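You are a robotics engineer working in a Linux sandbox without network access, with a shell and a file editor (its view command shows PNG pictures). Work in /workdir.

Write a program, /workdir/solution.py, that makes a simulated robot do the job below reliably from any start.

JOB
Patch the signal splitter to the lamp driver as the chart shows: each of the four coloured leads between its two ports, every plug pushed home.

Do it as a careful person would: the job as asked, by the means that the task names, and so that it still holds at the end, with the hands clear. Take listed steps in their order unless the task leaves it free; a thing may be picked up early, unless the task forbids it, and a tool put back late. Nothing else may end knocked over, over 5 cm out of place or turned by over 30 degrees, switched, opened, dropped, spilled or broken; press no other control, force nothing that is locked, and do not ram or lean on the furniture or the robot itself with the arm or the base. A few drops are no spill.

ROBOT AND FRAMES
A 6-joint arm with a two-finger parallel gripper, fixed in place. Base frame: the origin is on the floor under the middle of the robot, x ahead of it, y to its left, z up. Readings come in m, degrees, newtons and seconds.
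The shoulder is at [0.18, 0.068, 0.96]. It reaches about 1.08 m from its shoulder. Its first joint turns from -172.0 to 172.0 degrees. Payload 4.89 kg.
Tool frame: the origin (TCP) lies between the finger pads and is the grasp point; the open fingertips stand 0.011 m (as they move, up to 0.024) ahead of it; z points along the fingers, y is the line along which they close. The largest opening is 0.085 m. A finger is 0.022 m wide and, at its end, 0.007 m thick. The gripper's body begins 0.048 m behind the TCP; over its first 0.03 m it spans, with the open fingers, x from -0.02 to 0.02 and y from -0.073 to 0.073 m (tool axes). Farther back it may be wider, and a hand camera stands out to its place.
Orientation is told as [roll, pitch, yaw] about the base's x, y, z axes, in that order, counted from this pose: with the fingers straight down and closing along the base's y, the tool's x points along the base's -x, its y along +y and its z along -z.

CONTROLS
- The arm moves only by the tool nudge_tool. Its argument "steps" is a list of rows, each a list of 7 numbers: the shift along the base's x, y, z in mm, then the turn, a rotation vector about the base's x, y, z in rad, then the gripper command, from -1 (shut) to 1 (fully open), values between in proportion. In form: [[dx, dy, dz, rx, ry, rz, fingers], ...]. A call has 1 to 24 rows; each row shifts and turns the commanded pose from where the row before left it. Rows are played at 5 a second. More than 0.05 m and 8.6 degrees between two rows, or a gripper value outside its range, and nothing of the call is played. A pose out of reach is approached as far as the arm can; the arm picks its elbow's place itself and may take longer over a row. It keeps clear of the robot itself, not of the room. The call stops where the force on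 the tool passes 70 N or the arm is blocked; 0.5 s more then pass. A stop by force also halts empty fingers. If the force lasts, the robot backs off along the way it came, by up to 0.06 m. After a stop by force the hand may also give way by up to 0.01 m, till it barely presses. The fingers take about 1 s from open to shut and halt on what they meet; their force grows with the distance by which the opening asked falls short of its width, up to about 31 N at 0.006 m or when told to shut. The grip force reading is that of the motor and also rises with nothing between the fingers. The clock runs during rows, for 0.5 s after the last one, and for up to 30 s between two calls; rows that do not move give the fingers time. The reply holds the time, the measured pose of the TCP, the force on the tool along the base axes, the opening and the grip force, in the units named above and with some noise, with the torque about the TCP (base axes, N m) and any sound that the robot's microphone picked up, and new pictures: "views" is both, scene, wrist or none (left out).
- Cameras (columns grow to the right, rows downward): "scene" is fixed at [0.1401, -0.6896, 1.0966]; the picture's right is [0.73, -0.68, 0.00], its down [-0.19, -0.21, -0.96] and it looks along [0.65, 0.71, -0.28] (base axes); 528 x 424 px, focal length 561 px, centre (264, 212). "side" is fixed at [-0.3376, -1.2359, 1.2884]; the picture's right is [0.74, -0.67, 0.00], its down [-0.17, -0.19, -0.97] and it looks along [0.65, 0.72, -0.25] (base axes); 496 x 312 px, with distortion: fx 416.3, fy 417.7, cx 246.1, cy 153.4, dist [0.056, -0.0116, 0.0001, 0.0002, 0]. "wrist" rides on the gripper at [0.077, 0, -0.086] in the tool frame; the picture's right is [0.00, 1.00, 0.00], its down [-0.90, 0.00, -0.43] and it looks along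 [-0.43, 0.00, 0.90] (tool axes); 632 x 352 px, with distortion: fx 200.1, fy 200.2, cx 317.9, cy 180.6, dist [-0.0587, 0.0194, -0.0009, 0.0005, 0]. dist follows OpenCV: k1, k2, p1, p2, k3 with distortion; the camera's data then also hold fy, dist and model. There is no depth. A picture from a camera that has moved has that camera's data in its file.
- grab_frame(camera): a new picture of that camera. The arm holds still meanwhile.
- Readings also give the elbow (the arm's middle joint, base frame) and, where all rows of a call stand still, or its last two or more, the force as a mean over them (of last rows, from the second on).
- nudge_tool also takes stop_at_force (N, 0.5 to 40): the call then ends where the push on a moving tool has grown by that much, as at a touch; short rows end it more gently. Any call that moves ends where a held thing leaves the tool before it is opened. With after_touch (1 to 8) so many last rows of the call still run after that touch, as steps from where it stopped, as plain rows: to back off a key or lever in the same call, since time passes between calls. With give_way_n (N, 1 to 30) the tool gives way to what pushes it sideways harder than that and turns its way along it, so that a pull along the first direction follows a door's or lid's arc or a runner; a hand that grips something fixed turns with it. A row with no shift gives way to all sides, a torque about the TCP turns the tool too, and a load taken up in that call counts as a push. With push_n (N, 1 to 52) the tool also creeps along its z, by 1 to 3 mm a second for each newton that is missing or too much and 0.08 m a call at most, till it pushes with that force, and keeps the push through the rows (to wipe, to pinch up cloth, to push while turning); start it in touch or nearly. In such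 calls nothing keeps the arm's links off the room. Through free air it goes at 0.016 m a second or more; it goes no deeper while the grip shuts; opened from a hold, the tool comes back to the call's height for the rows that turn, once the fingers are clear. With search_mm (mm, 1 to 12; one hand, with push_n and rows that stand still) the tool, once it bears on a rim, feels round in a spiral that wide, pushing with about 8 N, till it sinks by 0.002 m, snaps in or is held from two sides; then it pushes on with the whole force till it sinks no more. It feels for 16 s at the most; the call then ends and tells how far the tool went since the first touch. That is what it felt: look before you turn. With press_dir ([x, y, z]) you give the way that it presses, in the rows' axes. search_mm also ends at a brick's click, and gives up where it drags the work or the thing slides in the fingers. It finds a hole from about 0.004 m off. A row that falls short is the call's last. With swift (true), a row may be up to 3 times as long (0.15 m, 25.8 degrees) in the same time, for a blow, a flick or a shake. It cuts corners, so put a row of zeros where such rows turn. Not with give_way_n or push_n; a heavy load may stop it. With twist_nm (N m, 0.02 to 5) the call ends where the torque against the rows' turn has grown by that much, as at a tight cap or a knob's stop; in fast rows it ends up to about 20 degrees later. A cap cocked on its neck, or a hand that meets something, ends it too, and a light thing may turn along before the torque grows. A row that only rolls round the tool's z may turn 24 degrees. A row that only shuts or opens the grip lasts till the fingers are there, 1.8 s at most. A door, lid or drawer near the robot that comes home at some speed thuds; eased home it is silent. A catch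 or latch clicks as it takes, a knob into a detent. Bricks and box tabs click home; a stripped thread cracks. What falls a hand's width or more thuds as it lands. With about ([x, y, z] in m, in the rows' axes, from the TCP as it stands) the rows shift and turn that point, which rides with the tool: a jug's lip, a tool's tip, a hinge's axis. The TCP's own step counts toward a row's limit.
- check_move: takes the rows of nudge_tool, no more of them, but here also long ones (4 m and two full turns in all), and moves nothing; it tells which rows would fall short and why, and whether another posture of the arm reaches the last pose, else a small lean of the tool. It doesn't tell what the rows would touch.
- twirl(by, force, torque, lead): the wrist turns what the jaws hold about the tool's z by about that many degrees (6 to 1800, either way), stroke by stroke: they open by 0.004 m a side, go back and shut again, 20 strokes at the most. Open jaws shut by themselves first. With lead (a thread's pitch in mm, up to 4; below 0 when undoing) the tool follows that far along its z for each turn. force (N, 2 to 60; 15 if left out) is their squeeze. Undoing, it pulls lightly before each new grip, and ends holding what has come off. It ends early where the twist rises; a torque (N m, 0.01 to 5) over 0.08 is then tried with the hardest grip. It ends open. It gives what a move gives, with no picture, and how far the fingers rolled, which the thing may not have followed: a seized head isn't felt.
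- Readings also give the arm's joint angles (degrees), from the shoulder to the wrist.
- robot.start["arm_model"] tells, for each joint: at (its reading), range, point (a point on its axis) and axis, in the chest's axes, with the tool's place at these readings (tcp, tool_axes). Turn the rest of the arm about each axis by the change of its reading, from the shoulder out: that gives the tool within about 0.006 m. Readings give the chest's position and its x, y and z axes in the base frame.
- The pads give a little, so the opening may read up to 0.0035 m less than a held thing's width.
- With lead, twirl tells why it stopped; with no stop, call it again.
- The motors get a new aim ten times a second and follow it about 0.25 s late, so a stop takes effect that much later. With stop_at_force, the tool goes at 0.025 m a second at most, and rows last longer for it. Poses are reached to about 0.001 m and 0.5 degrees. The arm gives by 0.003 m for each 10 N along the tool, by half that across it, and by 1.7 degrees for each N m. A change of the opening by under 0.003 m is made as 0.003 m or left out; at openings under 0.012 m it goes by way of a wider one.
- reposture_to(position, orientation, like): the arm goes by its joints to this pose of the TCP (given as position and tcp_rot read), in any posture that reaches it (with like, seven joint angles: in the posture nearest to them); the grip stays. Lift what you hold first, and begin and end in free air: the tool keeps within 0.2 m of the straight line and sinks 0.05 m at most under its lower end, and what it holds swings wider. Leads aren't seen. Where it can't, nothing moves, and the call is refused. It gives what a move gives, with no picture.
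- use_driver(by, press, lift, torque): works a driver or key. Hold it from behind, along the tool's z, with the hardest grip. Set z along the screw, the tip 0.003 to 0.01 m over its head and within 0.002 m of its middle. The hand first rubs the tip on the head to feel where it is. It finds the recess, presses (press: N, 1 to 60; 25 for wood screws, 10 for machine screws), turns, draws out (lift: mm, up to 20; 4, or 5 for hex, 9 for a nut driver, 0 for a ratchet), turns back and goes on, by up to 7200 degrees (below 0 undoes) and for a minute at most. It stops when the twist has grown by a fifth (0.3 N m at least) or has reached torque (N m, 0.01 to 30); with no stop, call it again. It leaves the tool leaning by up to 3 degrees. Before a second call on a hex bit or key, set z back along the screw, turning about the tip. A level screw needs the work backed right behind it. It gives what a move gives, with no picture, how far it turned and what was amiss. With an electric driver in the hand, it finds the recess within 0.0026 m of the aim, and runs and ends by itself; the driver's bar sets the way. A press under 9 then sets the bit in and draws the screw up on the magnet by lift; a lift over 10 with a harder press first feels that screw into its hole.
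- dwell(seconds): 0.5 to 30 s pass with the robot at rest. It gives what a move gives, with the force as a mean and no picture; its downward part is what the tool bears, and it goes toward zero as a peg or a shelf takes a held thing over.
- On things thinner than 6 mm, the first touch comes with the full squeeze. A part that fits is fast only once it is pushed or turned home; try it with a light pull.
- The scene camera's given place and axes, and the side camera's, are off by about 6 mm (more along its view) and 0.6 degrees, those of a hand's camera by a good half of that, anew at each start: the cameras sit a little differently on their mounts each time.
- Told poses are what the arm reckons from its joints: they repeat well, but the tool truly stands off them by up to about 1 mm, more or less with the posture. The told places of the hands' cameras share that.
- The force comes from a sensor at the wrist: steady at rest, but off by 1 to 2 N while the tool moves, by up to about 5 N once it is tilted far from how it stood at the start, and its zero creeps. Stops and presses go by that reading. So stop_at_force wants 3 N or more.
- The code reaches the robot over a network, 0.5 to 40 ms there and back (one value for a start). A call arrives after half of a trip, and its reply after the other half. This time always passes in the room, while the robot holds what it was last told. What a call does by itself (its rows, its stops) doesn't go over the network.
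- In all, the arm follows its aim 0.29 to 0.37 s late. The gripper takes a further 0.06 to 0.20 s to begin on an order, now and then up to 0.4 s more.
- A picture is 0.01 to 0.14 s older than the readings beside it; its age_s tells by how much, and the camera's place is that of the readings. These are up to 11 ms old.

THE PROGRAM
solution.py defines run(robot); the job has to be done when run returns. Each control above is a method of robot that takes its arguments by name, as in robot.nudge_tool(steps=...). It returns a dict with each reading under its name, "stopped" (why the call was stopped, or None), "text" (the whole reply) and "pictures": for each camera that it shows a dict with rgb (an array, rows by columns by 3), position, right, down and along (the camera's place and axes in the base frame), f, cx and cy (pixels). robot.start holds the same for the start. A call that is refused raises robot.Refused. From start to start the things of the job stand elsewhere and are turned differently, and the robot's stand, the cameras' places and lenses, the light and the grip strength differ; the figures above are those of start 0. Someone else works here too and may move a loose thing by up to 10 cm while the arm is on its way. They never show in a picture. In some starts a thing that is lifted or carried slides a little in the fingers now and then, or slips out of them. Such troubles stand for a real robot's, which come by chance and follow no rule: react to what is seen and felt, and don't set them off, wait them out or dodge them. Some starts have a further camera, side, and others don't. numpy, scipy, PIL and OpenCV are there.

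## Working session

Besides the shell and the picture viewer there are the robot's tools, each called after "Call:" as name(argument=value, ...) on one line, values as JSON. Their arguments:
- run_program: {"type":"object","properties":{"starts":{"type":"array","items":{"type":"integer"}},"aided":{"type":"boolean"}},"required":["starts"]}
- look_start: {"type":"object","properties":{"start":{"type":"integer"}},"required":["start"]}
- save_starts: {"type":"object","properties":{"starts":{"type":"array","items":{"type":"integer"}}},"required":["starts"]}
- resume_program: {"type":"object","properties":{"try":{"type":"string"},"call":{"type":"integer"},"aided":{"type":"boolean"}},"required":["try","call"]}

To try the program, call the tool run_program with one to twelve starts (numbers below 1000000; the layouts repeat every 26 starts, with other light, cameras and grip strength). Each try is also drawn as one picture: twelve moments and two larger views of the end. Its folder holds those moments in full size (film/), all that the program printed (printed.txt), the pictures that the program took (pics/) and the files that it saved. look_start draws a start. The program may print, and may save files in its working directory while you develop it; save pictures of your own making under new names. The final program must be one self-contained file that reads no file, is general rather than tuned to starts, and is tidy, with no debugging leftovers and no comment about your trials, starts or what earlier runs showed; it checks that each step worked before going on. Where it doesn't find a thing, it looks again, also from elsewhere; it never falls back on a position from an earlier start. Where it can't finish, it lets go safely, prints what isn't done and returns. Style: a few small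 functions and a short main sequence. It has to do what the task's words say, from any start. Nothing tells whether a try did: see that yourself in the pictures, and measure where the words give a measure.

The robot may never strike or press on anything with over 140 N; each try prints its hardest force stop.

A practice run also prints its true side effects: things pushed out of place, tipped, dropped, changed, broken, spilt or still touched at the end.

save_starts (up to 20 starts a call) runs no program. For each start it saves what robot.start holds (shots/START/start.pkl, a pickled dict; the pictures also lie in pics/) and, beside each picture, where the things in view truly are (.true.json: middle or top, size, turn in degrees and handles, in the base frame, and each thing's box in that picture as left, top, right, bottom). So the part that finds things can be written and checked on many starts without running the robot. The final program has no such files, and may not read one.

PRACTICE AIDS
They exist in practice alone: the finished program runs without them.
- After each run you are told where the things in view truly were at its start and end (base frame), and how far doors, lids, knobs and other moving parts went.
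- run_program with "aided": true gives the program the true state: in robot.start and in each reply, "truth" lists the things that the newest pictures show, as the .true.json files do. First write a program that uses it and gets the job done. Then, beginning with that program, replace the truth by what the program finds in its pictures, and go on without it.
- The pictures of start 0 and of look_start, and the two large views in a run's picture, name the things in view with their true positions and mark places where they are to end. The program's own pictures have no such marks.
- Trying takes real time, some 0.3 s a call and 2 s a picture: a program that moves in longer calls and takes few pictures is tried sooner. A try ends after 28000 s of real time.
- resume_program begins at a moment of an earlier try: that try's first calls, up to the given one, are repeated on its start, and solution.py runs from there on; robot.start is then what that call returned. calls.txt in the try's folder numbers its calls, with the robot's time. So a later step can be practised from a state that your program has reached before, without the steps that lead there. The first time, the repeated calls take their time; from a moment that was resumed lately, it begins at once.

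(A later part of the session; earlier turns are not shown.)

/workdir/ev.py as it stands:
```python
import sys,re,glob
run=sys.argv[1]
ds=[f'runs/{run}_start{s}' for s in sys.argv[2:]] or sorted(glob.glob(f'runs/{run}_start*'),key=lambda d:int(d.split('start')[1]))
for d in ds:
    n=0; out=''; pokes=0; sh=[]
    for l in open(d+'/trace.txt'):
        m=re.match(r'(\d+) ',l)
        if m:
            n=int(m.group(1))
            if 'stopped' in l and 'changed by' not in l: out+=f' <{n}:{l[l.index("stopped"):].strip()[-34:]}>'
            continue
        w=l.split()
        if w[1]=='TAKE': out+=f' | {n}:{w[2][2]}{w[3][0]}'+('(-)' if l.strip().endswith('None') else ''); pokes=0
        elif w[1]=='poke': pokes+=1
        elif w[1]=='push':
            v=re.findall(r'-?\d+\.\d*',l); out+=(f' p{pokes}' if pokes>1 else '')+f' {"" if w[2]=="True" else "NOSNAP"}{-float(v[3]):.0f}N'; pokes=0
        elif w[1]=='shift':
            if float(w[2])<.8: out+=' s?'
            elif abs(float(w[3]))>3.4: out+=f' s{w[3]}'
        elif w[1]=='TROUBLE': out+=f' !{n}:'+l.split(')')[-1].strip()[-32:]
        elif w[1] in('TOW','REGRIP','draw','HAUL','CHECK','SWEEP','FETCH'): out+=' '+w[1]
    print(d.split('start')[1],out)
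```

Call:
run_program(starts=[104,108,112,114,117,118,120,121,122,123,124,125])

```text
start 104: the program ran to its end; ended at 620 s after 221 calls; force stops 0; side effects: none; picture: runs/020_start104/film.png
truly, at the start (base frame, m): blue patch lead middle [0.659, -0.098, 0.723]; blue plug middle [0.656, 0.177, 0.728], turned 1.0 degrees; blue plug middle [0.662, -0.373, 0.728], turned -179.0 degrees; red patch lead middle [0.702, 0.051, 0.723]; red plug middle [0.712, 0.326, 0.728], turned -2.0 degrees; red plug middle [0.691, -0.224, 0.728], turned 178.0 degrees; green patch lead middle [0.735, -0.102, 0.723]; green plug middle [0.732, 0.173, 0.728], turned 1.0 degrees; green plug middle [0.738, -0.377, 0.728], turned -179.0 degrees; yellow patch lead middle [0.845, -0.03, 0.723]; yellow plug middle [0.873, 0.243, 0.728], turned -6.0 degrees; yellow plug middle [0.817, -0.304, 0.728], turned 174.0 degrees
truly, at the end (base frame, m): blue patch lead middle [0.735, -0.096, 0.735]; blue plug middle [0.86, 0.059, 0.754], turned -90.0 degrees; blue plug middle [0.86, -0.263, 0.754], turned -90.0 degrees; red patch lead middle [0.751, -0.026, 0.734]; red plug middle [0.86, 0.163, 0.754], turned -90.0 degrees; red plug middle [0.86, -0.211, 0.754], turned -90.0 degrees; green patch lead middle [0.713, -0.075, 0.735]; green plug middle [0.86, 0.007, 0.754], turned -90.0 degrees; green plug middle [0.86, -0.159, 0.754], turned -90.0 degrees; yellow patch lead middle [0.727, -0.025, 0.737]; yellow plug middle [0.86, 0.111, 0.754], turned -90.0 degrees; yellow plug middle [0.86, -0.107, 0.754], turned -90.0 degrees
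All four leads are patched.

start 108: the program ran to its end; ended at 629 s after 230 calls; force stops 0; side effects: none; picture: runs/020_start108/film.png
truly, at the start (base frame, m): blue patch lead middle [0.647, -0.119, 0.723]; blue plug middle [0.663, 0.156, 0.728], turned -3.0 degrees; blue plug middle [0.631, -0.393, 0.728], turned 177.0 degrees; red patch lead middle [0.701, -0.025, 0.723]; red plug middle [0.705, 0.25, 0.728], turned -1.0 degrees; red plug middle [0.697, -0.3, 0.728], turned 179.0 degrees; green patch lead middle [0.735, -0.071, 0.723]; green plug middle [0.74, 0.204, 0.728], turned -1.0 degrees; green plug middle [0.731, -0.346, 0.728], turned 179.0 degrees; yellow patch lead middle [0.815, 0.005, 0.723]; yellow plug middle [0.787, 0.279, 0.728], turned 6.0 degrees; yellow plug middle [0.842, -0.268, 0.728], turned -174.0 degrees
truly, at the end (base frame, m): blue patch lead middle [0.735, -0.144, 0.737]; blue plug middle [0.86, 0.009, 0.754], turned -90.0 degrees; blue plug middle [0.86, -0.313, 0.754], turned -90.0 degrees; red patch lead middle [0.751, -0.075, 0.734]; red plug middle [0.86, 0.113, 0.754], turned -90.0 degrees; red plug middle [0.86, -0.261, 0.754], turned -90.0 degrees; green patch lead middle [0.714, -0.13, 0.746]; green plug middle [0.86, -0.043, 0.754], turned -90.0 degrees; green plug middle [0.86, -0.209, 0.754], turned -90.0 degrees; yellow patch lead middle [0.717, -0.049, 0.734]; yellow plug middle [0.86, 0.061, 0.754], turned -90.0 degrees; yellow plug middle [0.86, -0.157, 0.754], turned -90.0 degrees; patch chart middle [1.074, -0.121, 0.877], turned -93.0 degrees
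All four leads are patched.

start 112: the program ran to its end; ended at 661 s after 253 calls; force stops 0; side effects: none; picture: runs/020_start112/film.png
truly, at the start (base frame, m): blue patch lead middle [0.63, -0.005, 0.723]; blue plug middle [0.628, 0.27, 0.728], turned 0.0 degrees; blue plug middle [0.633, -0.28, 0.728], turned -180.0 degrees; red patch lead middle [0.699, 0.012, 0.723]; red plug middle [0.709, 0.287, 0.728], turned -2.0 degrees; red plug middle [0.689, -0.263, 0.728], turned 178.0 degrees; green patch lead middle [0.746, 0.02, 0.723]; green plug middle [0.762, 0.294, 0.728], turned -4.0 degrees; green plug middle [0.729, -0.255, 0.728], turned 176.0 degrees; yellow patch lead middle [0.811, 0.127, 0.723]; yellow plug middle [0.766, 0.398, 0.728], turned 9.0 degrees; yellow plug middle [0.856, -0.145, 0.728], turned -171.0 degrees
truly, at the end (base frame, m): blue patch lead middle [0.737, 0.0, 0.733]; blue plug middle [0.86, 0.159, 0.754], turned -90.0 degrees; blue plug middle [0.86, -0.163, 0.754], turned -90.0 degrees; red patch lead middle [0.749, 0.074, 0.736]; red plug middle [0.86, 0.263, 0.754], turned -90.0 degrees; red plug middle [0.86, -0.111, 0.754], turned -90.0 degrees; green patch lead middle [0.732, 0.061, 0.737]; green plug middle [0.86, 0.107, 0.754], turned -90.0 degrees; green plug middle [0.86, -0.059, 0.754], turned -90.0 degrees; yellow patch lead middle [0.729, 0.068, 0.736]; yellow plug middle [0.86, 0.211, 0.754], turned -90.0 degrees; yellow plug middle [0.86, -0.007, 0.754], turned -90.0 degrees
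All four leads are patched.

start 114: the program ran to its end; ended at 723 s after 256 calls; force stops 0; side effects: none; picture: runs/020_start114/film.png
truly, at the start (base frame, m): blue patch lead middle [0.48, -0.069, 0.723]; blue plug middle [0.483, 0.206, 0.728], turned -1.0 degrees; blue plug middle [0.477, -0.344, 0.728], turned 179.0 degrees; red patch lead middle [0.533, -0.01, 0.723]; red plug middle [0.543, 0.265, 0.728], turned -2.0 degrees; red plug middle [0.523, -0.285, 0.728], turned 178.0 degrees; green patch lead middle [0.676, -0.05, 0.723]; green plug middle [0.717, 0.221, 0.728], turned -4.0 degrees; green plug middle [0.681, -0.32, 0.728], turned -166.0 degrees; yellow patch lead middle [0.704, -0.159, 0.723]; yellow plug middle [0.696, 0.115, 0.728], turned 3.0 degrees; yellow plug middle [0.708, -0.434, 0.728], turned 179.0 degrees
truly, at the end (base frame, m): blue patch lead middle [0.589, -0.141, 0.733]; blue plug middle [0.71, 0.009, 0.754], turned -90.0 degrees; blue plug middle [0.71, -0.313, 0.754], turned -90.0 degrees; red patch lead middle [0.599, -0.076, 0.736]; red plug middle [0.71, 0.113, 0.754], turned -90.0 degrees; red plug middle [0.71, -0.261, 0.754], turned -90.0 degrees; green patch lead middle [0.564, -0.119, 0.735]; green plug middle [0.71, -0.043, 0.754], turned -90.0 degrees; green plug middle [0.71, -0.209, 0.754], turned -90.0 degrees; yellow patch lead middle [0.573, -0.075, 0.735]; yellow plug middle [0.71, 0.061, 0.754], turned -90.0 degrees; yellow plug middle [0.71, -0.157, 0.754], turned -90.0 degrees
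All four leads are patched.

start 117: the program ran to its end; ended at 676 s after 236 calls; force stops 0; side effects: none; picture: runs/020_start117/film.png
truly, at the start (base frame, m): blue patch lead middle [0.569, -0.064, 0.723]; blue plug middle [0.569, 0.211, 0.728], turned 0.0 degrees; blue plug middle [0.568, -0.339, 0.728], turned 180.0 degrees; red patch lead middle [0.626, -0.017, 0.723]; red plug middle [0.622, 0.258, 0.728], turned 1.0 degrees; red plug middle [0.626, -0.292, 0.728], turned 178.0 degrees; green patch lead middle [0.721, -0.044, 0.723]; green plug middle [0.697, 0.226, 0.728], turned 10.0 degrees; green plug middle [0.654, -0.3, 0.728], turned 149.0 degrees; yellow patch lead middle [0.791, -0.142, 0.723]; yellow plug middle [0.784, 0.133, 0.728], turned 1.0 degrees; yellow plug middle [0.797, -0.417, 0.728], turned -179.0 degrees
truly, at the end (base frame, m): blue patch lead middle [0.687, -0.143, 0.732]; blue plug middle [0.81, 0.009, 0.754], turned -90.0 degrees; blue plug middle [0.81, -0.313, 0.754], turned -90.0 degrees; red patch lead middle [0.701, -0.075, 0.738]; red plug middle [0.81, 0.113, 0.754], turned -90.0 degrees; red plug middle [0.81, -0.261, 0.754], turned -90.0 degrees; green patch lead middle [0.676, -0.103, 0.733]; green plug middle [0.81, -0.043, 0.754], turned -90.0 degrees; green plug middle [0.81, -0.209, 0.754], turned -90.0 degrees; yellow patch lead middle [0.677, -0.082, 0.736]; yellow plug middle [0.81, 0.061, 0.754], turned -90.0 degrees; yellow plug middle [0.81, -0.157, 0.754], turned -90.0 degrees
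All four leads are patched.

start 118: the program ran to its end; ended at 667 s after 235 calls; force stops 0; side effects: none; picture: runs/020_start118/film.png
truly, at the start (base frame, m): blue patch lead middle [0.597, -0.057, 0.724]; blue plug middle [0.657, 0.211, 0.728], turned -12.0 degrees; blue plug middle [0.541, -0.326, 0.728], turned 171.0 degrees; red patch lead middle [0.578, -0.139, 0.723]; red plug middle [0.553, 0.13, 0.728], turned -4.0 degrees; red plug middle [0.606, -0.408, 0.728], turned 177.0 degrees; green patch lead middle [0.642, -0.233, 0.723]; green plug middle [0.632, 0.041, 0.728], turned 2.0 degrees; green plug middle [0.654, -0.508, 0.728], turned -178.0 degrees; yellow patch lead middle [0.722, -0.209, 0.723]; yellow plug middle [0.751, 0.065, 0.728], turned -6.0 degrees; yellow plug middle [0.693, -0.482, 0.728], turned 174.0 degrees
truly, at the end (base frame, m): blue patch lead middle [0.636, -0.195, 0.735]; blue plug middle [0.76, -0.041, 0.754], turned -90.0 degrees; blue plug middle [0.76, -0.363, 0.754], turned -90.0 degrees; red patch lead middle [0.65, -0.128, 0.738]; red plug middle [0.76, 0.063, 0.754], turned -90.0 degrees; red plug middle [0.76, -0.311, 0.754], turned -90.0 degrees; green patch lead middle [0.614, -0.175, 0.736]; green plug middle [0.76, -0.093, 0.754], turned -90.0 degrees; green plug middle [0.76, -0.259, 0.754], turned -90.0 degrees; yellow patch lead middle [0.626, -0.129, 0.737]; yellow plug middle [0.76, 0.011, 0.754], turned -90.0 degrees; yellow plug middle [0.76, -0.207, 0.754], turned -90.0 degrees
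All four leads are patched.

start 120: the program ran to its end; ended at 739 s after 250 calls; force stops 0; side effects: none; picture: runs/020_start120/film.png
truly, at the start (base frame, m): blue patch lead middle [0.593, -0.133, 0.723]; blue plug middle [0.58, 0.142, 0.728], turned 3.0 degrees; blue plug middle [0.606, -0.407, 0.728], turned -177.0 degrees; red patch lead middle [0.643, 0.032, 0.724]; red plug middle [0.649, 0.307, 0.728], turned 0.0 degrees; red plug middle [0.641, -0.241, 0.728], turned -174.0 degrees; green patch lead middle [0.646, 0.0, 0.723]; green plug middle [0.596, 0.267, 0.728], turned 4.0 degrees; green plug middle [0.691, -0.267, 0.728], turned 178.0 degrees; yellow patch lead middle [0.795, -0.012, 0.723]; yellow plug middle [0.828, 0.26, 0.728], turned -13.0 degrees; yellow plug middle [0.782, -0.287, 0.728], turned 177.0 degrees
truly, at the end (base frame, m): blue patch lead middle [0.683, -0.143, 0.737]; blue plug middle [0.81, 0.009, 0.754], turned -90.0 degrees; blue plug middle [0.81, -0.313, 0.754], turned -91.0 degrees; red patch lead middle [0.697, -0.073, 0.744]; red plug middle [0.81, 0.113, 0.754], turned -90.0 degrees; red plug middle [0.81, -0.261, 0.754], turned -90.0 degrees; green patch lead middle [0.675, -0.127, 0.744]; green plug middle [0.81, -0.043, 0.754], turned -90.0 degrees; green plug middle [0.81, -0.209, 0.754], turned -89.0 degrees; yellow patch lead middle [0.679, -0.082, 0.753]; yellow plug middle [0.81, 0.061, 0.754], turned -90.0 degrees; yellow plug middle [0.81, -0.157, 0.754], turned -90.0 degrees; patch chart middle [1.068, -0.141, 0.877], turned -95.0 degrees
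All four leads are patched.

start 121: the program ran to its end; ended at 692 s after 247 calls; force stops 0; side effects: none; picture: runs/020_start121/film.png
truly, at the start (base frame, m): blue patch lead middle [0.691, -0.087, 0.723]; blue plug middle [0.701, 0.188, 0.728], turned -2.0 degrees; blue plug middle [0.68, -0.362, 0.728], turned 178.0 degrees; red patch lead middle [0.75, 0.077, 0.724]; red plug middle [0.815, 0.34, 0.728], turned -20.0 degrees; red plug middle [0.729, -0.196, 0.728], turned 174.0 degrees; green patch lead middle [0.894, -0.11, 0.723]; green plug middle [0.901, 0.165, 0.728], turned -2.0 degrees; green plug middle [0.888, -0.385, 0.728], turned 178.0 degrees; yellow patch lead middle [0.802, 0.084, 0.723]; yellow plug middle [0.745, 0.352, 0.728], turned 1.0 degrees; yellow plug middle [0.864, -0.182, 0.728], turned -168.0 degrees
truly, at the end (base frame, m): blue patch lead middle [0.801, -0.055, 0.734]; blue plug middle [0.91, 0.109, 0.754], turned -90.0 degrees; blue plug middle [0.91, -0.213, 0.754], turned -90.0 degrees; red patch lead middle [0.798, 0.025, 0.738]; red plug middle [0.91, 0.213, 0.754], turned 90.0 degrees; red plug middle [0.91, -0.161, 0.754], turned 89.0 degrees; green patch lead middle [0.762, -0.018, 0.737]; green plug middle [0.91, 0.057, 0.754], turned -90.0 degrees; green plug middle [0.91, -0.109, 0.754], turned -90.0 degrees; yellow patch lead middle [0.791, 0.007, 0.739]; yellow plug middle [0.91, 0.161, 0.754], turned -90.0 degrees; yellow plug middle [0.91, -0.057, 0.754], turned -89.0 degrees
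All four leads are patched.

start 122: the program ran to its end; ended at 805 s after 273 calls; force stops 0; side effects: none; picture: runs/020_start122/film.png
truly, at the start (base frame, m): blue patch lead middle [0.546, 0.028, 0.723]; blue plug middle [0.553, 0.303, 0.728], turned -2.0 degrees; blue plug middle [0.539, -0.247, 0.728], turned 178.0 degrees; red patch lead middle [0.676, -0.117, 0.724]; red plug middle [0.61, 0.15, 0.728], turned 12.0 degrees; red plug middle [0.744, -0.384, 0.728], turned -166.0 degrees; green patch lead middle [0.634, -0.043, 0.723]; green plug middle [0.663, 0.23, 0.728], turned -5.0 degrees; green plug middle [0.606, -0.317, 0.728], turned 174.0 degrees; yellow patch lead middle [0.722, 0.106, 0.723]; yellow plug middle [0.733, 0.381, 0.728], turned -2.0 degrees; yellow plug middle [0.711, -0.169, 0.728], turned 178.0 degrees
truly, at the end (base frame, m): blue patch lead middle [0.634, -0.042, 0.736]; blue plug middle [0.76, 0.109, 0.754], turned -90.0 degrees; blue plug middle [0.76, -0.213, 0.754], turned -91.0 degrees; red patch lead middle [0.65, 0.022, 0.736]; red plug middle [0.76, 0.213, 0.754], turned -90.0 degrees; red plug middle [0.76, -0.161, 0.754], turned -90.0 degrees; green patch lead middle [0.627, -0.018, 0.736]; green plug middle [0.76, 0.057, 0.754], turned -90.0 degrees; green plug middle [0.76, -0.109, 0.754], turned -90.0 degrees; yellow patch lead middle [0.628, 0.025, 0.734]; yellow plug middle [0.76, 0.161, 0.754], turned -90.0 degrees; yellow plug middle [0.76, -0.057, 0.754], turned -90.0 degrees
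Trying again: there is no room to take the yellow lead.
All four leads are patched.

start 123: the program ran to its end; ended at 664 s after 231 calls; force stops 0; side effects: none; picture: runs/020_start123/film.png
truly, at the start (base frame, m): blue patch lead middle [0.565, -0.055, 0.723]; blue plug middle [0.53, 0.218, 0.728], turned 7.0 degrees; blue plug middle [0.602, -0.327, 0.728], turned -173.0 degrees; red patch lead middle [0.558, 0.181, 0.723]; red plug middle [0.529, 0.455, 0.728], turned 6.0 degrees; red plug middle [0.597, -0.091, 0.728], turned -169.0 degrees; green patch lead middle [0.755, -0.066, 0.723]; green plug middle [0.752, 0.209, 0.728], turned 1.0 degrees; green plug middle [0.758, -0.341, 0.728], turned -179.0 degrees; yellow patch lead middle [0.67, 0.074, 0.723]; yellow plug middle [0.66, 0.349, 0.728], turned 2.0 degrees; yellow plug middle [0.679, -0.201, 0.728], turned -178.0 degrees
truly, at the end (base frame, m): blue patch lead middle [0.64, -0.004, 0.735]; blue plug middle [0.76, 0.159, 0.754], turned -90.0 degrees; blue plug middle [0.76, -0.163, 0.754], turned -90.0 degrees; red patch lead middle [0.65, 0.072, 0.738]; red plug middle [0.76, 0.263, 0.754], turned -90.0 degrees; red plug middle [0.76, -0.111, 0.754], turned -90.0 degrees; green patch lead middle [0.614, 0.029, 0.738]; green plug middle [0.76, 0.107, 0.754], turned -90.0 degrees; green plug middle [0.76, -0.059, 0.754], turned -90.0 degrees; yellow patch lead middle [0.628, 0.071, 0.739]; yellow plug middle [0.76, 0.211, 0.754], turned -90.0 degrees; yellow plug middle [0.76, -0.007, 0.754], turned -90.0 degrees
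All four leads are patched.

start 124: the program ran to its end; ended at 716 s after 242 calls; force stops 0; side effects: none; picture: runs/020_start124/film.png
truly, at the start (base frame, m): blue patch lead middle [0.581, -0.109, 0.723]; blue plug middle [0.568, 0.165, 0.728], turned 3.0 degrees; blue plug middle [0.594, -0.384, 0.728], turned -177.0 degrees; red patch lead middle [0.766, 0.033, 0.723]; red plug middle [0.75, 0.302, 0.728], turned -6.0 degrees; red plug middle [0.783, -0.237, 0.728], turned 175.0 degrees; green patch lead middle [0.724, -0.2, 0.723]; green plug middle [0.677, 0.071, 0.728], turned 10.0 degrees; green plug middle [0.771, -0.471, 0.728], turned -170.0 degrees; yellow patch lead middle [0.758, 0.01, 0.726]; yellow plug middle [0.809, 0.276, 0.728], turned 2.0 degrees; yellow plug middle [0.72, -0.259, 0.728], turned -177.0 degrees
truly, at the end (base frame, m): blue patch lead middle [0.683, -0.147, 0.735]; blue plug middle [0.81, 0.009, 0.754], turned -90.0 degrees; blue plug middle [0.81, -0.313, 0.754], turned -90.0 degrees; red patch lead middle [0.706, -0.081, 0.74]; red plug middle [0.81, 0.113, 0.754], turned -90.0 degrees; red plug middle [0.81, -0.261, 0.754], turned -90.0 degrees; green patch lead middle [0.662, -0.111, 0.739]; green plug middle [0.81, -0.043, 0.754], turned -90.0 degrees; green plug middle [0.81, -0.209, 0.754], turned -90.0 degrees; yellow patch lead middle [0.68, -0.052, 0.74]; yellow plug middle [0.81, 0.061, 0.754], turned 90.0 degrees; yellow plug middle [0.81, -0.157, 0.754], turned 91.0 degrees
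All four leads are patched.

start 125: the program ran to its end; ended at 820 s after 276 calls; force stops 0; side effects: none; picture: runs/020_start125/film.png
truly, at the start (base frame, m): blue patch lead middle [0.684, 0.097, 0.723]; blue plug middle [0.679, 0.372, 0.728], turned 1.0 degrees; blue plug middle [0.69, -0.178, 0.728], turned -179.0 degrees; red patch lead middle [0.873, 0.183, 0.723]; red plug middle [0.866, 0.458, 0.728], turned 1.0 degrees; red plug middle [0.881, -0.092, 0.728], turned -179.0 degrees; green patch lead middle [0.751, 0.107, 0.723]; green plug middle [0.732, 0.381, 0.728], turned 4.0 degrees; green plug middle [0.77, -0.167, 0.728], turned -176.0 degrees; yellow patch lead middle [0.816, 0.098, 0.723]; yellow plug middle [0.806, 0.373, 0.728], turned 2.0 degrees; yellow plug middle [0.826, -0.176, 0.728], turned -178.0 degrees
truly, at the end (base frame, m): blue patch lead middle [0.787, 0.008, 0.734]; blue plug middle [0.91, 0.159, 0.754], turned -90.0 degrees; blue plug middle [0.91, -0.163, 0.754], turned -91.0 degrees; red patch lead middle [0.801, 0.074, 0.735]; red plug middle [0.91, 0.263, 0.754], turned -90.0 degrees; red plug middle [0.91, -0.111, 0.754], turned -90.0 degrees; green patch lead middle [0.77, 0.049, 0.737]; green plug middle [0.91, 0.107, 0.754], turned -90.0 degrees; green plug middle [0.91, -0.059, 0.754], turned -90.0 degrees; yellow patch lead middle [0.778, 0.064, 0.735]; yellow plug middle [0.91, 0.211, 0.754], turned -90.0 degrees; yellow plug middle [0.91, -0.007, 0.754], turned -90.0 degrees; patch chart middle [1.162, 0.038, 0.877], turned -98.0 degrees
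Trying again: the fingers met something on the way down.
Trying again: the fingers met something on the way down.
All four leads are patched.
```

```bash
cd /workdir && mkdir -p dev/v20 && cp dev/p?.py dev/v20/ && python3 ev.py 020 | cut -c1-700; grep -h -i "hardest\|force" runs/020_start125/printed.txt | head -3; ls runs/020_start125
```

```text
104  FETCH | 28:y0 SWEEP 9N | 60:y1 13N | 83:g1 11N | 103:g0 draw 23N | 130:r1 18N | 150:r0 s-4.7 17N | 171:b1 s-3.5 22N | 193:b0 17N CHECK
108  FETCH | 28:y0 SWEEP 28N | 64:y1 p3 10N | 95:g1 15N | 116:g0 9N | 138:r0 14N | 158:r1 draw 14N | 180:b0 17N | 202:b1 15N CHECK
112  FETCH FETCH | 40:y0 SWEEP 10N | 74:y1 p3 23N | 106:g0 25N | 131:g1 13N | 155:r0 18N | 176:r1 22N | 200:b0 14N | 221:b1 25N CHECK
114  FETCH FETCH | 40:y1 SWEEP p2 15N | 77:y0 21N | 102:g0 SWEEP 22N | 138:g1 23N | 164:b1 10N | 184:b0 18N | 207:r1 18N | 229:r0 14N CHECK
117  FETCH FETCH | 40:y1 SWEEP 21N | 76:y0 10N | 99:g0 16N | 121:g1 draw 13N | 145:b1 14N | 165:b0 13N | 187:r1 17N | 208:r0 15N CHECK
118  FETCH FETCH | 40:y1 SWEEP 18N | 75:y0 12N | 98:g1 16N | 119:g0 draw 10N | 144:b1 14N | 165:b0 16N | 187:r0 s-3.5 13N | 207:r1 18N CHECK
120  FETCH FETCH FETCH | 52:y0 SWEEP s-5.2 p2 18N | 89:y1 9N | 112:b1 15N | 132:b0 draw 18N | 155:g0 13N | 178:g1 draw 17N | 202:r0 s-3.7 17N | 223:r1 11N CHECK
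121  FETCH FETCH | 40:g1 SWEEP s-3.7 14N | 74:g0 draw 16N | 99:y0 18N FETCH | 133:y1 17N | 156:r1 16N | 178:r0 17N | 198:b0 15N | 218:b1 s-3.7 20N CHECK
122  FETCH FETCH | 40:y0 14N | 61:y1(-) !61: no room to take the yellow lead | 64:y1(-) HAUL SWEEP 14N | 99:y1 11N | 123:r1 SWEEP 9N | 156:r0 s-4.2 16N | 177:g0 s-3.5 29N | 201:g1 11N | 225:b1 14N | 245:b0 15N CHECK
123  FETCH FETCH | 40:g1 SWEEP 9N | 73:g0 9N | 96:y0 13N | 117:y1 11N | 141:b1 10N | 161:b0 draw 16N | 183:r1 10N | 203:r0 11N CHECK
124  FETCH FETCH | 40:r0 SWEEP 14N | 73:r1 15N | 94:y0 12N | 114:y1 17N | 138:g1 SWEEP 13N | 171:g0 15N | 195:b1 16N | 215:b0 13N CHECK
125  FETCH FETCH | 40:r0 SWEEP 9N | 73:r1 !75:rs met something on the way down | 79:r1 !81:rs met something on the way down | 85:r1 TOW | 98:r1 draw 15N | 120:y0 SWEEP 10N | 153:y1 p3 18N | 184:b1 16N | 204:b0 12N | 226:g0 15N | 248:g1 10N CHECK
calls.txt
film
film.png
log.pkl
pics
printed.txt
solution.py
trace.txt
```

```bash
cd /workdir && cat final.sh && ./final.sh && wc -l solution.py && sed -n 1,330p solution.py
```

```text
#!/bin/sh
cat dev/p1.py dev/p2.py dev/p3.py dev/p4.py | grep -v '^ *NOTE(' > solution.py && python3 -m py_compile solution.py
964 solution.py
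"""Patch the signal splitter to the lamp driver as the chart shows.

The hand camera measures the ports and reads the chart. Each plug is then found, taken by its barrel, felt
into its port and pushed home, and a last look checks all eight. Lengths are in m, angles in degrees.
"""
import collections
import functools
import itertools

import cv2
import numpy as np
from scipy import ndimage
from scipy.optimize import least_squares
from scipy.spatial.transform import Rotation

UP = np.array([0.0, 0.0, 1.0])
TOOL_DOWN = np.diag([-1.0, 1.0, -1.0])
CAMERA_IN_TOOL = np.array([0.077, 0.0, -0.086])
TIP_LENGTH, WRIST_LENGTH, WRIST_REACH = 0.024, 0.242, 0.905
FULL_OPENING, PLUG_OPENING = 0.085, 0.026
BARREL_WIDTHS, CORD_WIDTHS = (0.0135, 0.018), (0.0015, 0.012)
CARRY_HEIGHT, MOST_ROUNDS = 0.105, 40
# How far in front of the ports a loose plug is safe from the bench's edge, and how far a loop of cord may reach.
SAFE_DISTANCE, LOOP_LIMIT = 0.21, 0.27
# How the pin feels for a hole, as (mm to the right, degrees of tilt upward).
FEEL_PATTERN = [(0, 0), (0, -4), (0, 4), (0, -8), (0, 8), (3, 2), (-3, 2), (3, -2), (-3, -2)]
PORT_PITCH, PORT_HEIGHT = 0.052, 0.0335
PLUG_RADIUS, BARREL_LENGTH, PIN_LENGTH, LEAD_LENGTH = 0.008, 0.038, 0.030, 0.54
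BOX_WIDTH, BOX_DEPTH, BOX_HEIGHT, BOX_SPACING = 0.216, 0.066, 0.060, 0.270
# Places for a first look, as (ahead, to the left, up) from the arm's first joint.
OVERVIEWS = [(0.49, 0.0, 0.06), (0.44, 0.08, 0.12), (0.52, -0.08, 0.04), (0.36, 0.0, 0.16)]
# Looks at the bench, as (back from the ports, to either side, distance, slope).
SCANS = [(0.13, 0.2, 0.38, 12), (0.08, 0.28, 0.36, 4), (0.16, 0.12, 0.42, 18)]
# Tints as (log red/green, log green/blue), counted from the tint of the bench's wood.
TINTS = {"red": (0.8, -0.1), "yellow": (0.0, 0.8), "green": (-0.68, 0.13), "blue": (-0.54, -0.76)}
PLAIN_TINTS = [(0.0, 0.0), (-0.17, -0.25), (0.1, 0.08)]


class Trouble(Exception):
    """A step did not work."""


def heading(yaw):
    """The level unit vector at this yaw (degrees)."""
    return np.array([np.cos(np.radians(yaw)), np.sin(np.radians(yaw)), 0.0])


def yaw_of(vector):
    return np.degrees(np.arctan2(vector[1], vector[0]))


def attitude(yaw, lean=0.0, roll=0.0):
    """Tool axes facing yaw; lean swings the fingers ahead, roll swings them to the left."""
    return Rotation.from_euler("yxz", [-lean, roll, yaw], degrees=True).as_matrix() @ TOOL_DOWN


class View:
    """A picture of the hand camera with its geometry; mount corrects the camera's told pose."""

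    def __init__(self, picture, mount=np.zeros(6)):
        self.picture, self.rgb = picture, picture["rgb"]
        told = np.array([picture["right"], picture["down"], picture["along"]])
        self.axes = Rotation.from_rotvec(mount[3:]).as_matrix() @ told
        self.eye = np.array(picture["position"]) + mount[:3] @ told
        self.focal = np.array([picture["f"], picture.get("fy", picture["f"])])
        self.centre = np.array([picture["cx"], picture["cy"]])
        self.dist = np.array(picture.get("dist", np.zeros(5)), float)

    def project(self, points):
        q = (np.asarray(points) - self.eye) @ self.axes.T
        depth = np.maximum(q[..., 2], 1e-3)
        x, y = q[..., 0] / depth, q[..., 1] / depth
        k1, k2, p1, p2, k3 = self.dist
        r = np.minimum(x * x + y * y, 9.0)
        s = 1 + r * (k1 + r * (k2 + r * k3))
        bent = [x * s + 2 * p1 * x * y + p2 * (r + 2 * x * x), y * s + p1 * (r + 2 * y * y) + 2 * p2 * x * y]
        return np.stack(bent, -1) * self.focal + self.centre

    def rays(self, pixels):
        flat = (np.reshape(pixels, (-1, 1, 2)) - self.centre) / self.focal
        flat = cv2.undistortPointsIter(flat, np.eye(3), self.dist, None, None, (3, 30, 1e-9))[:, 0]
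        rays = np.c_[flat, np.ones(len(flat))] @ self.axes
        return rays / np.linalg.norm(rays, axis=1, keepdims=True)

    def sample(self, image, points):
        """What the image holds at a grid of places."""
        pixels = self.project(points).astype(np.float32)
        return cv2.remap(image, pixels[..., 0], pixels[..., 1], cv2.INTER_LINEAR)

    def grey(self):
        return self.rgb.astype(np.float32).mean(2)

    def layers(self):
        """How much each pixel looks like each lead's colour, like wood, and like black."""
        logs = np.log(cv2.GaussianBlur(self.rgb.astype(np.float32), (0, 0), 0.6) + 14)
        tint = logs[..., :2] - logs[..., 1:]
        wooden = (np.abs(tint - (0.2, 0.28)) < 0.17).all(2) & (self.grey > 60)
        if wooden.sum() < 500:
            raise Trouble("the bench is not in view")
        tint -= np.median(tint[wooden], 0)
        far = np.array([np.linalg.norm(tint - t, axis=2) for t in [*TINTS.values(), *PLAIN_TINTS]])
        layers = {name: np.clip(0.5 + 1.5 * (np.delete(far, k, 0).min(0) - far[k]), 0, 1)
                  for k, name in enumerate(TINTS)}
        layers["wood"] = far[4] < 0.16
        layers["black"] = np.clip(2 - 3.3 * self.grey / np.median(self.grey[wooden]), 0, 1)
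        layers["black"] *= 1 - sum(layers[name] for name in TINTS).clip(0, 1)
        return {name: layer.astype(np.float32) for name, layer in layers.items()}


def grid(middle, across, down, size, step):
    """Places on a plane, laid out like the pixels of a picture of size (width, height) in m."""
    u, v = (np.arange(-round(s / 2 / step), round(s / 2 / step) + 1) * step for s in size)
    return middle + u[None, :, None] * across + v[:, None, None] * down


class Arm:
    """Moves to absolute poses and keeps the latest readings."""

    def __init__(self, robot):
        self.robot, self.reply = robot, robot.start
        self.opening, self.mount, self.snapped = FULL_OPENING, np.zeros(6), False
        self.pivot = robot.start["chest position"] + np.dot(robot.start["arm_model"]["point"][0],
                                                            robot.start["chest axes"])

    @property
    def place(self):
        return np.array(self.reply["position"])

    @property
    def axes(self):
        return Rotation.from_euler("xyz", self.reply["tcp_rot"], degrees=True).as_matrix() @ TOOL_DOWN

    @property
    def holding(self):
        return self.opening == 0 and self.reply["grip_width"] > 0.0015

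    def overreach(self, place, axes):
        """The level shift by which a pose lies beyond the arm's reach."""
        out = (place - WRIST_LENGTH * axes[:, 2] - self.pivot) * (1, 1, 0)
        return out * max(0.0, 1 - WRIST_REACH / np.linalg.norm(out))

    def play(self, rows, **options):
        """Play rows of shift (m) and turn (rad); false if they were stopped."""
        fingers = 2 * self.opening / FULL_OPENING - 1
        steps = [[*(1000 * float(v) for v in r[:3]), *map(float, r[3:]), fingers] for r in rows]
        while steps:
            now, steps = steps[:24], steps[24:]
            extra = {k: v for k, v in options.items() if k != "views" or not steps}
            self.reply = self.robot.nudge_tool(steps=now, **extra)
            self.snapped |= "snap" in str(self.reply.get("heard"))
            if self.reply["stopped"]:
                return False
        return True

    def shift(self, by, turn=np.zeros(3), step=0.04, rest=0, **options):
        count = int(max(np.linalg.norm(by) / step, np.linalg.norm(turn) / 0.14)) + 1
        return self.play([np.r_[by, turn] / count] * count + [np.zeros(6)] * rest, **options)

    def move(self, place, axes=None, **options):
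        """Go straight to a pose, turning the way round that the wrist allows."""
        axes = self.axes if axes is None else axes
        start, goal = (yaw_of(p - self.pivot) + (yaw_of(a[:, 1]) - yaw_of(p - self.pivot) + 90) % 360 - 180
                       for p, a in ((self.place, self.axes), (place, axes)))
        if abs(goal - start) > 150:
            self.move((self.place + place) / 2, attitude((start + goal) / 2))
        return self.shift(place - self.place, Rotation.from_matrix(axes @ self.axes.T).as_rotvec(), **options)

    def fingers(self, opening):
        """Open or shut the fingers, and tell the width that they have then."""
        self.opening = opening
        self.play([np.zeros(6)] * 3)
        return self.reply["grip_width"]

    def view(self):
        picture = self.reply.get("pictures", {}).get("wrist")
        return View(picture or self.robot.grab_frame(camera="wrist")["pictures"]["wrist"], self.mount)

    def look(self, target, distance, yaw, slope):
        """A picture of the target, taken facing yaw and slope degrees off straight down."""
        axes = attitude(self.turnable(target, yaw), slope - 12)
        sight = heading(yaw) * np.sin(np.radians(slope)) - UP * np.cos(np.radians(slope))
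        place = target - distance * sight - axes @ CAMERA_IN_TOOL
        self.move(place - self.overreach(place, axes), axes, rest=2, views="wrist")
        return self.view()

    def turnable(self, place, yaw):
        """The nearest yaw that the wrist can take at a place."""
        bearing = yaw_of(place - self.pivot)
        return bearing + np.clip((yaw - bearing + 180) % 360 - 180, -168, 168)


class Box:
    """A box with a row of four ports: the row's middle and the yaw at which a plug goes in."""

    def __init__(self, middle, yaw):
        self.middle, self.yaw = np.array(middle), yaw
        self.inward, self.right = heading(yaw), heading(yaw - 90)
        self.ports = self.middle + np.outer(np.arange(4) - 1.5, self.right) * PORT_PITCH


def blobs(mask, gap, core):
    """Pixel lists (column, row) of a mask's thick patches, the largest first."""
    closed = cv2.morphologyEx(mask.astype(np.uint8), cv2.MORPH_CLOSE, np.ones(gap))
    labels, _ = ndimage.label(ndimage.binary_opening(closed, np.ones((core, core))))
    sizes = np.bincount(labels.ravel())[1:]
    return [np.argwhere(labels == k + 1)[:, ::-1] for k in np.argsort(-sizes)[:5] if sizes[k] > 100]


def guess_splitter(views):
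    """Where the lines of sight to the largest blue thing meet."""
    patches = [blobs(view.layers["blue"] > 0.15, (5, 21), 11) for view in views]
    if not all(patches):
        raise Trouble("the splitter is not in view")
    sights = [view.rays(found[0].mean(0))[0] for view, found in zip(views, patches)]
    across = [np.eye(3) - np.outer(sight, sight) for sight in sights]
    point = np.linalg.solve(sum(across), sum(a @ view.eye for a, view in zip(across, views)))
    distance = np.linalg.norm(point - views[0].eye)
    width = np.ptp(patches[0][0][:, 0]) * distance / views[0].focal[0]
    if np.linalg.norm(across[0] @ (point - views[0].eye)) > 0.02 or not 0.8 < width / BOX_WIDTH < 1.7:
        raise Trouble("the splitter was not found")
    return Box(point - (0.02, 0, 0.015), 0.0)


def hole_map(view, box, middle, size, step):
    """Places on the box's face, and how much each looks like a dark hole in a light ring."""
    places = grid(middle, box.right, -UP, size, step)
    face = view.sample(view.grey, places)
    radius = np.linalg.norm(grid(np.zeros(3), box.right, UP, (0.016, 0.016), step), axis=2)
    pattern = np.clip((radius - 0.0025) / 0.0025, 0, 1).astype(np.float32)
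    score = cv2.matchTemplate(face, pattern, cv2.TM_CCOEFF_NORMED, mask=(radius <= 0.008).astype(np.float32))
    rim = len(pattern) // 2
    return places[rim:-rim, rim:-rim], np.nan_to_num(score, nan=0, posinf=0, neginf=0)


def find_box(view, guess):
    """The level row of four evenly spaced holes near the guess, or None."""
    places, score = hole_map(view, guess, guess.middle, (0.32, 0.16), 0.001)
    peaks = (score == ndimage.maximum_filter(score, 9)) & (score > 0.5)
    order = np.argsort(-score[peaks])[:40]
    rays, scores = places[peaks][order] - view.eye, score[peaks][order]
    level, best = rays / -rays[:, 2:], (2.6, None)
    for i, j in itertools.permutations(range(len(level)), 2):
        span = level[j] - level[i]
        if span @ guess.right < 0.9 * np.linalg.norm(span):
            continue
        spots = view.eye + level * 3 * PORT_PITCH / np.linalg.norm(span)
        box = Box((spots[i] + spots[j]) / 2, yaw_of(span) + 90)
        gaps = np.linalg.norm(spots[None] - box.ports[:, None], axis=2)
        total = scores[gaps.argmin(1)].sum()
        if gaps.min(1).max() < 0.004 and np.linalg.norm(box.middle - guess.middle) < 0.09 and total > best[0]:
            best = total, box
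    return best[1]


def hole_pixel(view, box, port):
    """Where exactly a port shows in the picture, or None if it doesn't."""
    places, score = hole_map(view, box, port, (0.03, 0.03), 0.0005)
    i, j = np.unravel_index(score.argmax(), score.shape)
    if score[i, j] < 0.75 or not (0 < i < len(score) - 1 and 0 < j < len(score) - 1):
        return None
    weights = np.maximum(score - score[i, j] + 0.15, 0)
    return view.project(np.tensordot(weights, places, 2) / weights.sum())


def calibrate(views, boxes):
    """Fit the boxes and the camera's mount together to the holes seen from all sides."""
    def unpack(x):
        return [Box(x[k:k + 3], x[k + 3]) for k in (6, 10)]

    def misfit(x):
        fitted, posed = unpack(x), [View(view.picture, x[:6]) for view in views]
        errors = [(posed[v].project(fitted[b].ports[k]) - pixel) / 0.25 for v, b, k, pixel in seen]
        return np.r_[np.ravel(errors), x[:3] / 0.003, x[3:6] / 0.006]

    x = np.r_[np.zeros(6), boxes[0].middle, boxes[0].yaw, boxes[1].middle, boxes[1].yaw]
    for _ in range(3):
        seen = [(v, b, k, hole_pixel(View(view.picture, x[:6]), box, box.ports[k]))
                for v, view in enumerate(views) for b, box in enumerate(unpack(x)) for k in range(4)]
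        seen = [s for s in seen if s[3] is not None]
        if min(sum(s[1] == b for s in seen) for b in (0, 1)) < 8:
            raise Trouble("the ports were not seen well enough")
        x = least_squares(misfit, x, loss="soft_l1", x_scale=np.r_[[0.001] * 9, 1, [0.001] * 3, 1]).x
    return unpack(x), x[:6]


def word_shape(patch):
    """The ink of a patch (ink high), cut to its bounds and brought to a standard size."""
    ink = np.clip((patch - np.median(patch)) / (np.percentile(patch, 98) - np.median(patch) + 1), 0, 1)
    rows, columns = np.nonzero(ink > 0.45)
    if len(rows) < 10:
        raise Trouble("a label is blank")
    (top, foot), (left, right) = (np.percentile(v, [0.5, 99.5]).astype(int) for v in (rows, columns))
    shape = cv2.resize(ink[top:foot + 1, left:right + 1], (60, 16), interpolation=cv2.INTER_AREA)
    shape = cv2.GaussianBlur(shape, (0, 0), 1.2)
    return (shape - shape.mean()).ravel() / (shape.std() * shape.size ** 0.5 + 1e-6)


def port_labels(view, box, ink):
    """The labels over a box's ports; ink is 1 for light print and -1 for dark."""
    patches = [grid(port + 0.0178 * UP, box.right, -UP, (0.05, 0.0145), 0.0005) for port in box.ports]
    return np.array([word_shape(ink * view.sample(view.grey, patch)) for patch in patches])


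def chart_bars(view, box):
    """The chart's colours from the top down, and the map from (along a bar, row) to the face's plane."""
    def bar_ends(pixels):
        rays = view.rays(pixels)
        hits = view.eye + rays * ((box.middle - view.eye) @ box.inward / (rays @ box.inward))[:, None]
        flat = (hits - box.middle) @ np.array([box.right, -UP]).T
        along = np.linalg.eigh(np.cov(flat.T))[1][:, 1]
        reach = np.percentile((flat - flat.mean(0)) @ (along * np.sign(along[0])), [1, 99])
        return flat.mean(0) + np.outer(reach, along * np.sign(along[0]))

    found = [[(name, bar_ends(b)) for b in blobs(view.layers[name] > 0.3, (1, 27), 3)] for name in TINTS]
    model, best = np.array([(x, row) for row in range(4) for x in (0, 1)], float), (0.12, None, None)
    for bars in itertools.product(*found):
        bars = sorted(bars, key=lambda bar: bar[1][:, 1].mean())
        ends = np.vstack([bar[1] for bar in bars])
        lengths = np.linalg.norm(ends[1::2] - ends[::2], axis=1)
        if ends[:, 1].max() < 0 and lengths.max() < 1.3 * lengths.min():
            mapping = cv2.findHomography(model, ends)[0]
            error = np.abs(cv2.perspectiveTransform(model[None], mapping)[0] - ends).max() / lengths.mean()
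            if error < best[0] and np.ptp(ends[:, 1]) < 2 * lengths.mean():
                best = error, [bar[0] for bar in bars], mapping
    if best[1] is None:
        raise Trouble("the chart was not found")
    return best[1:]
```

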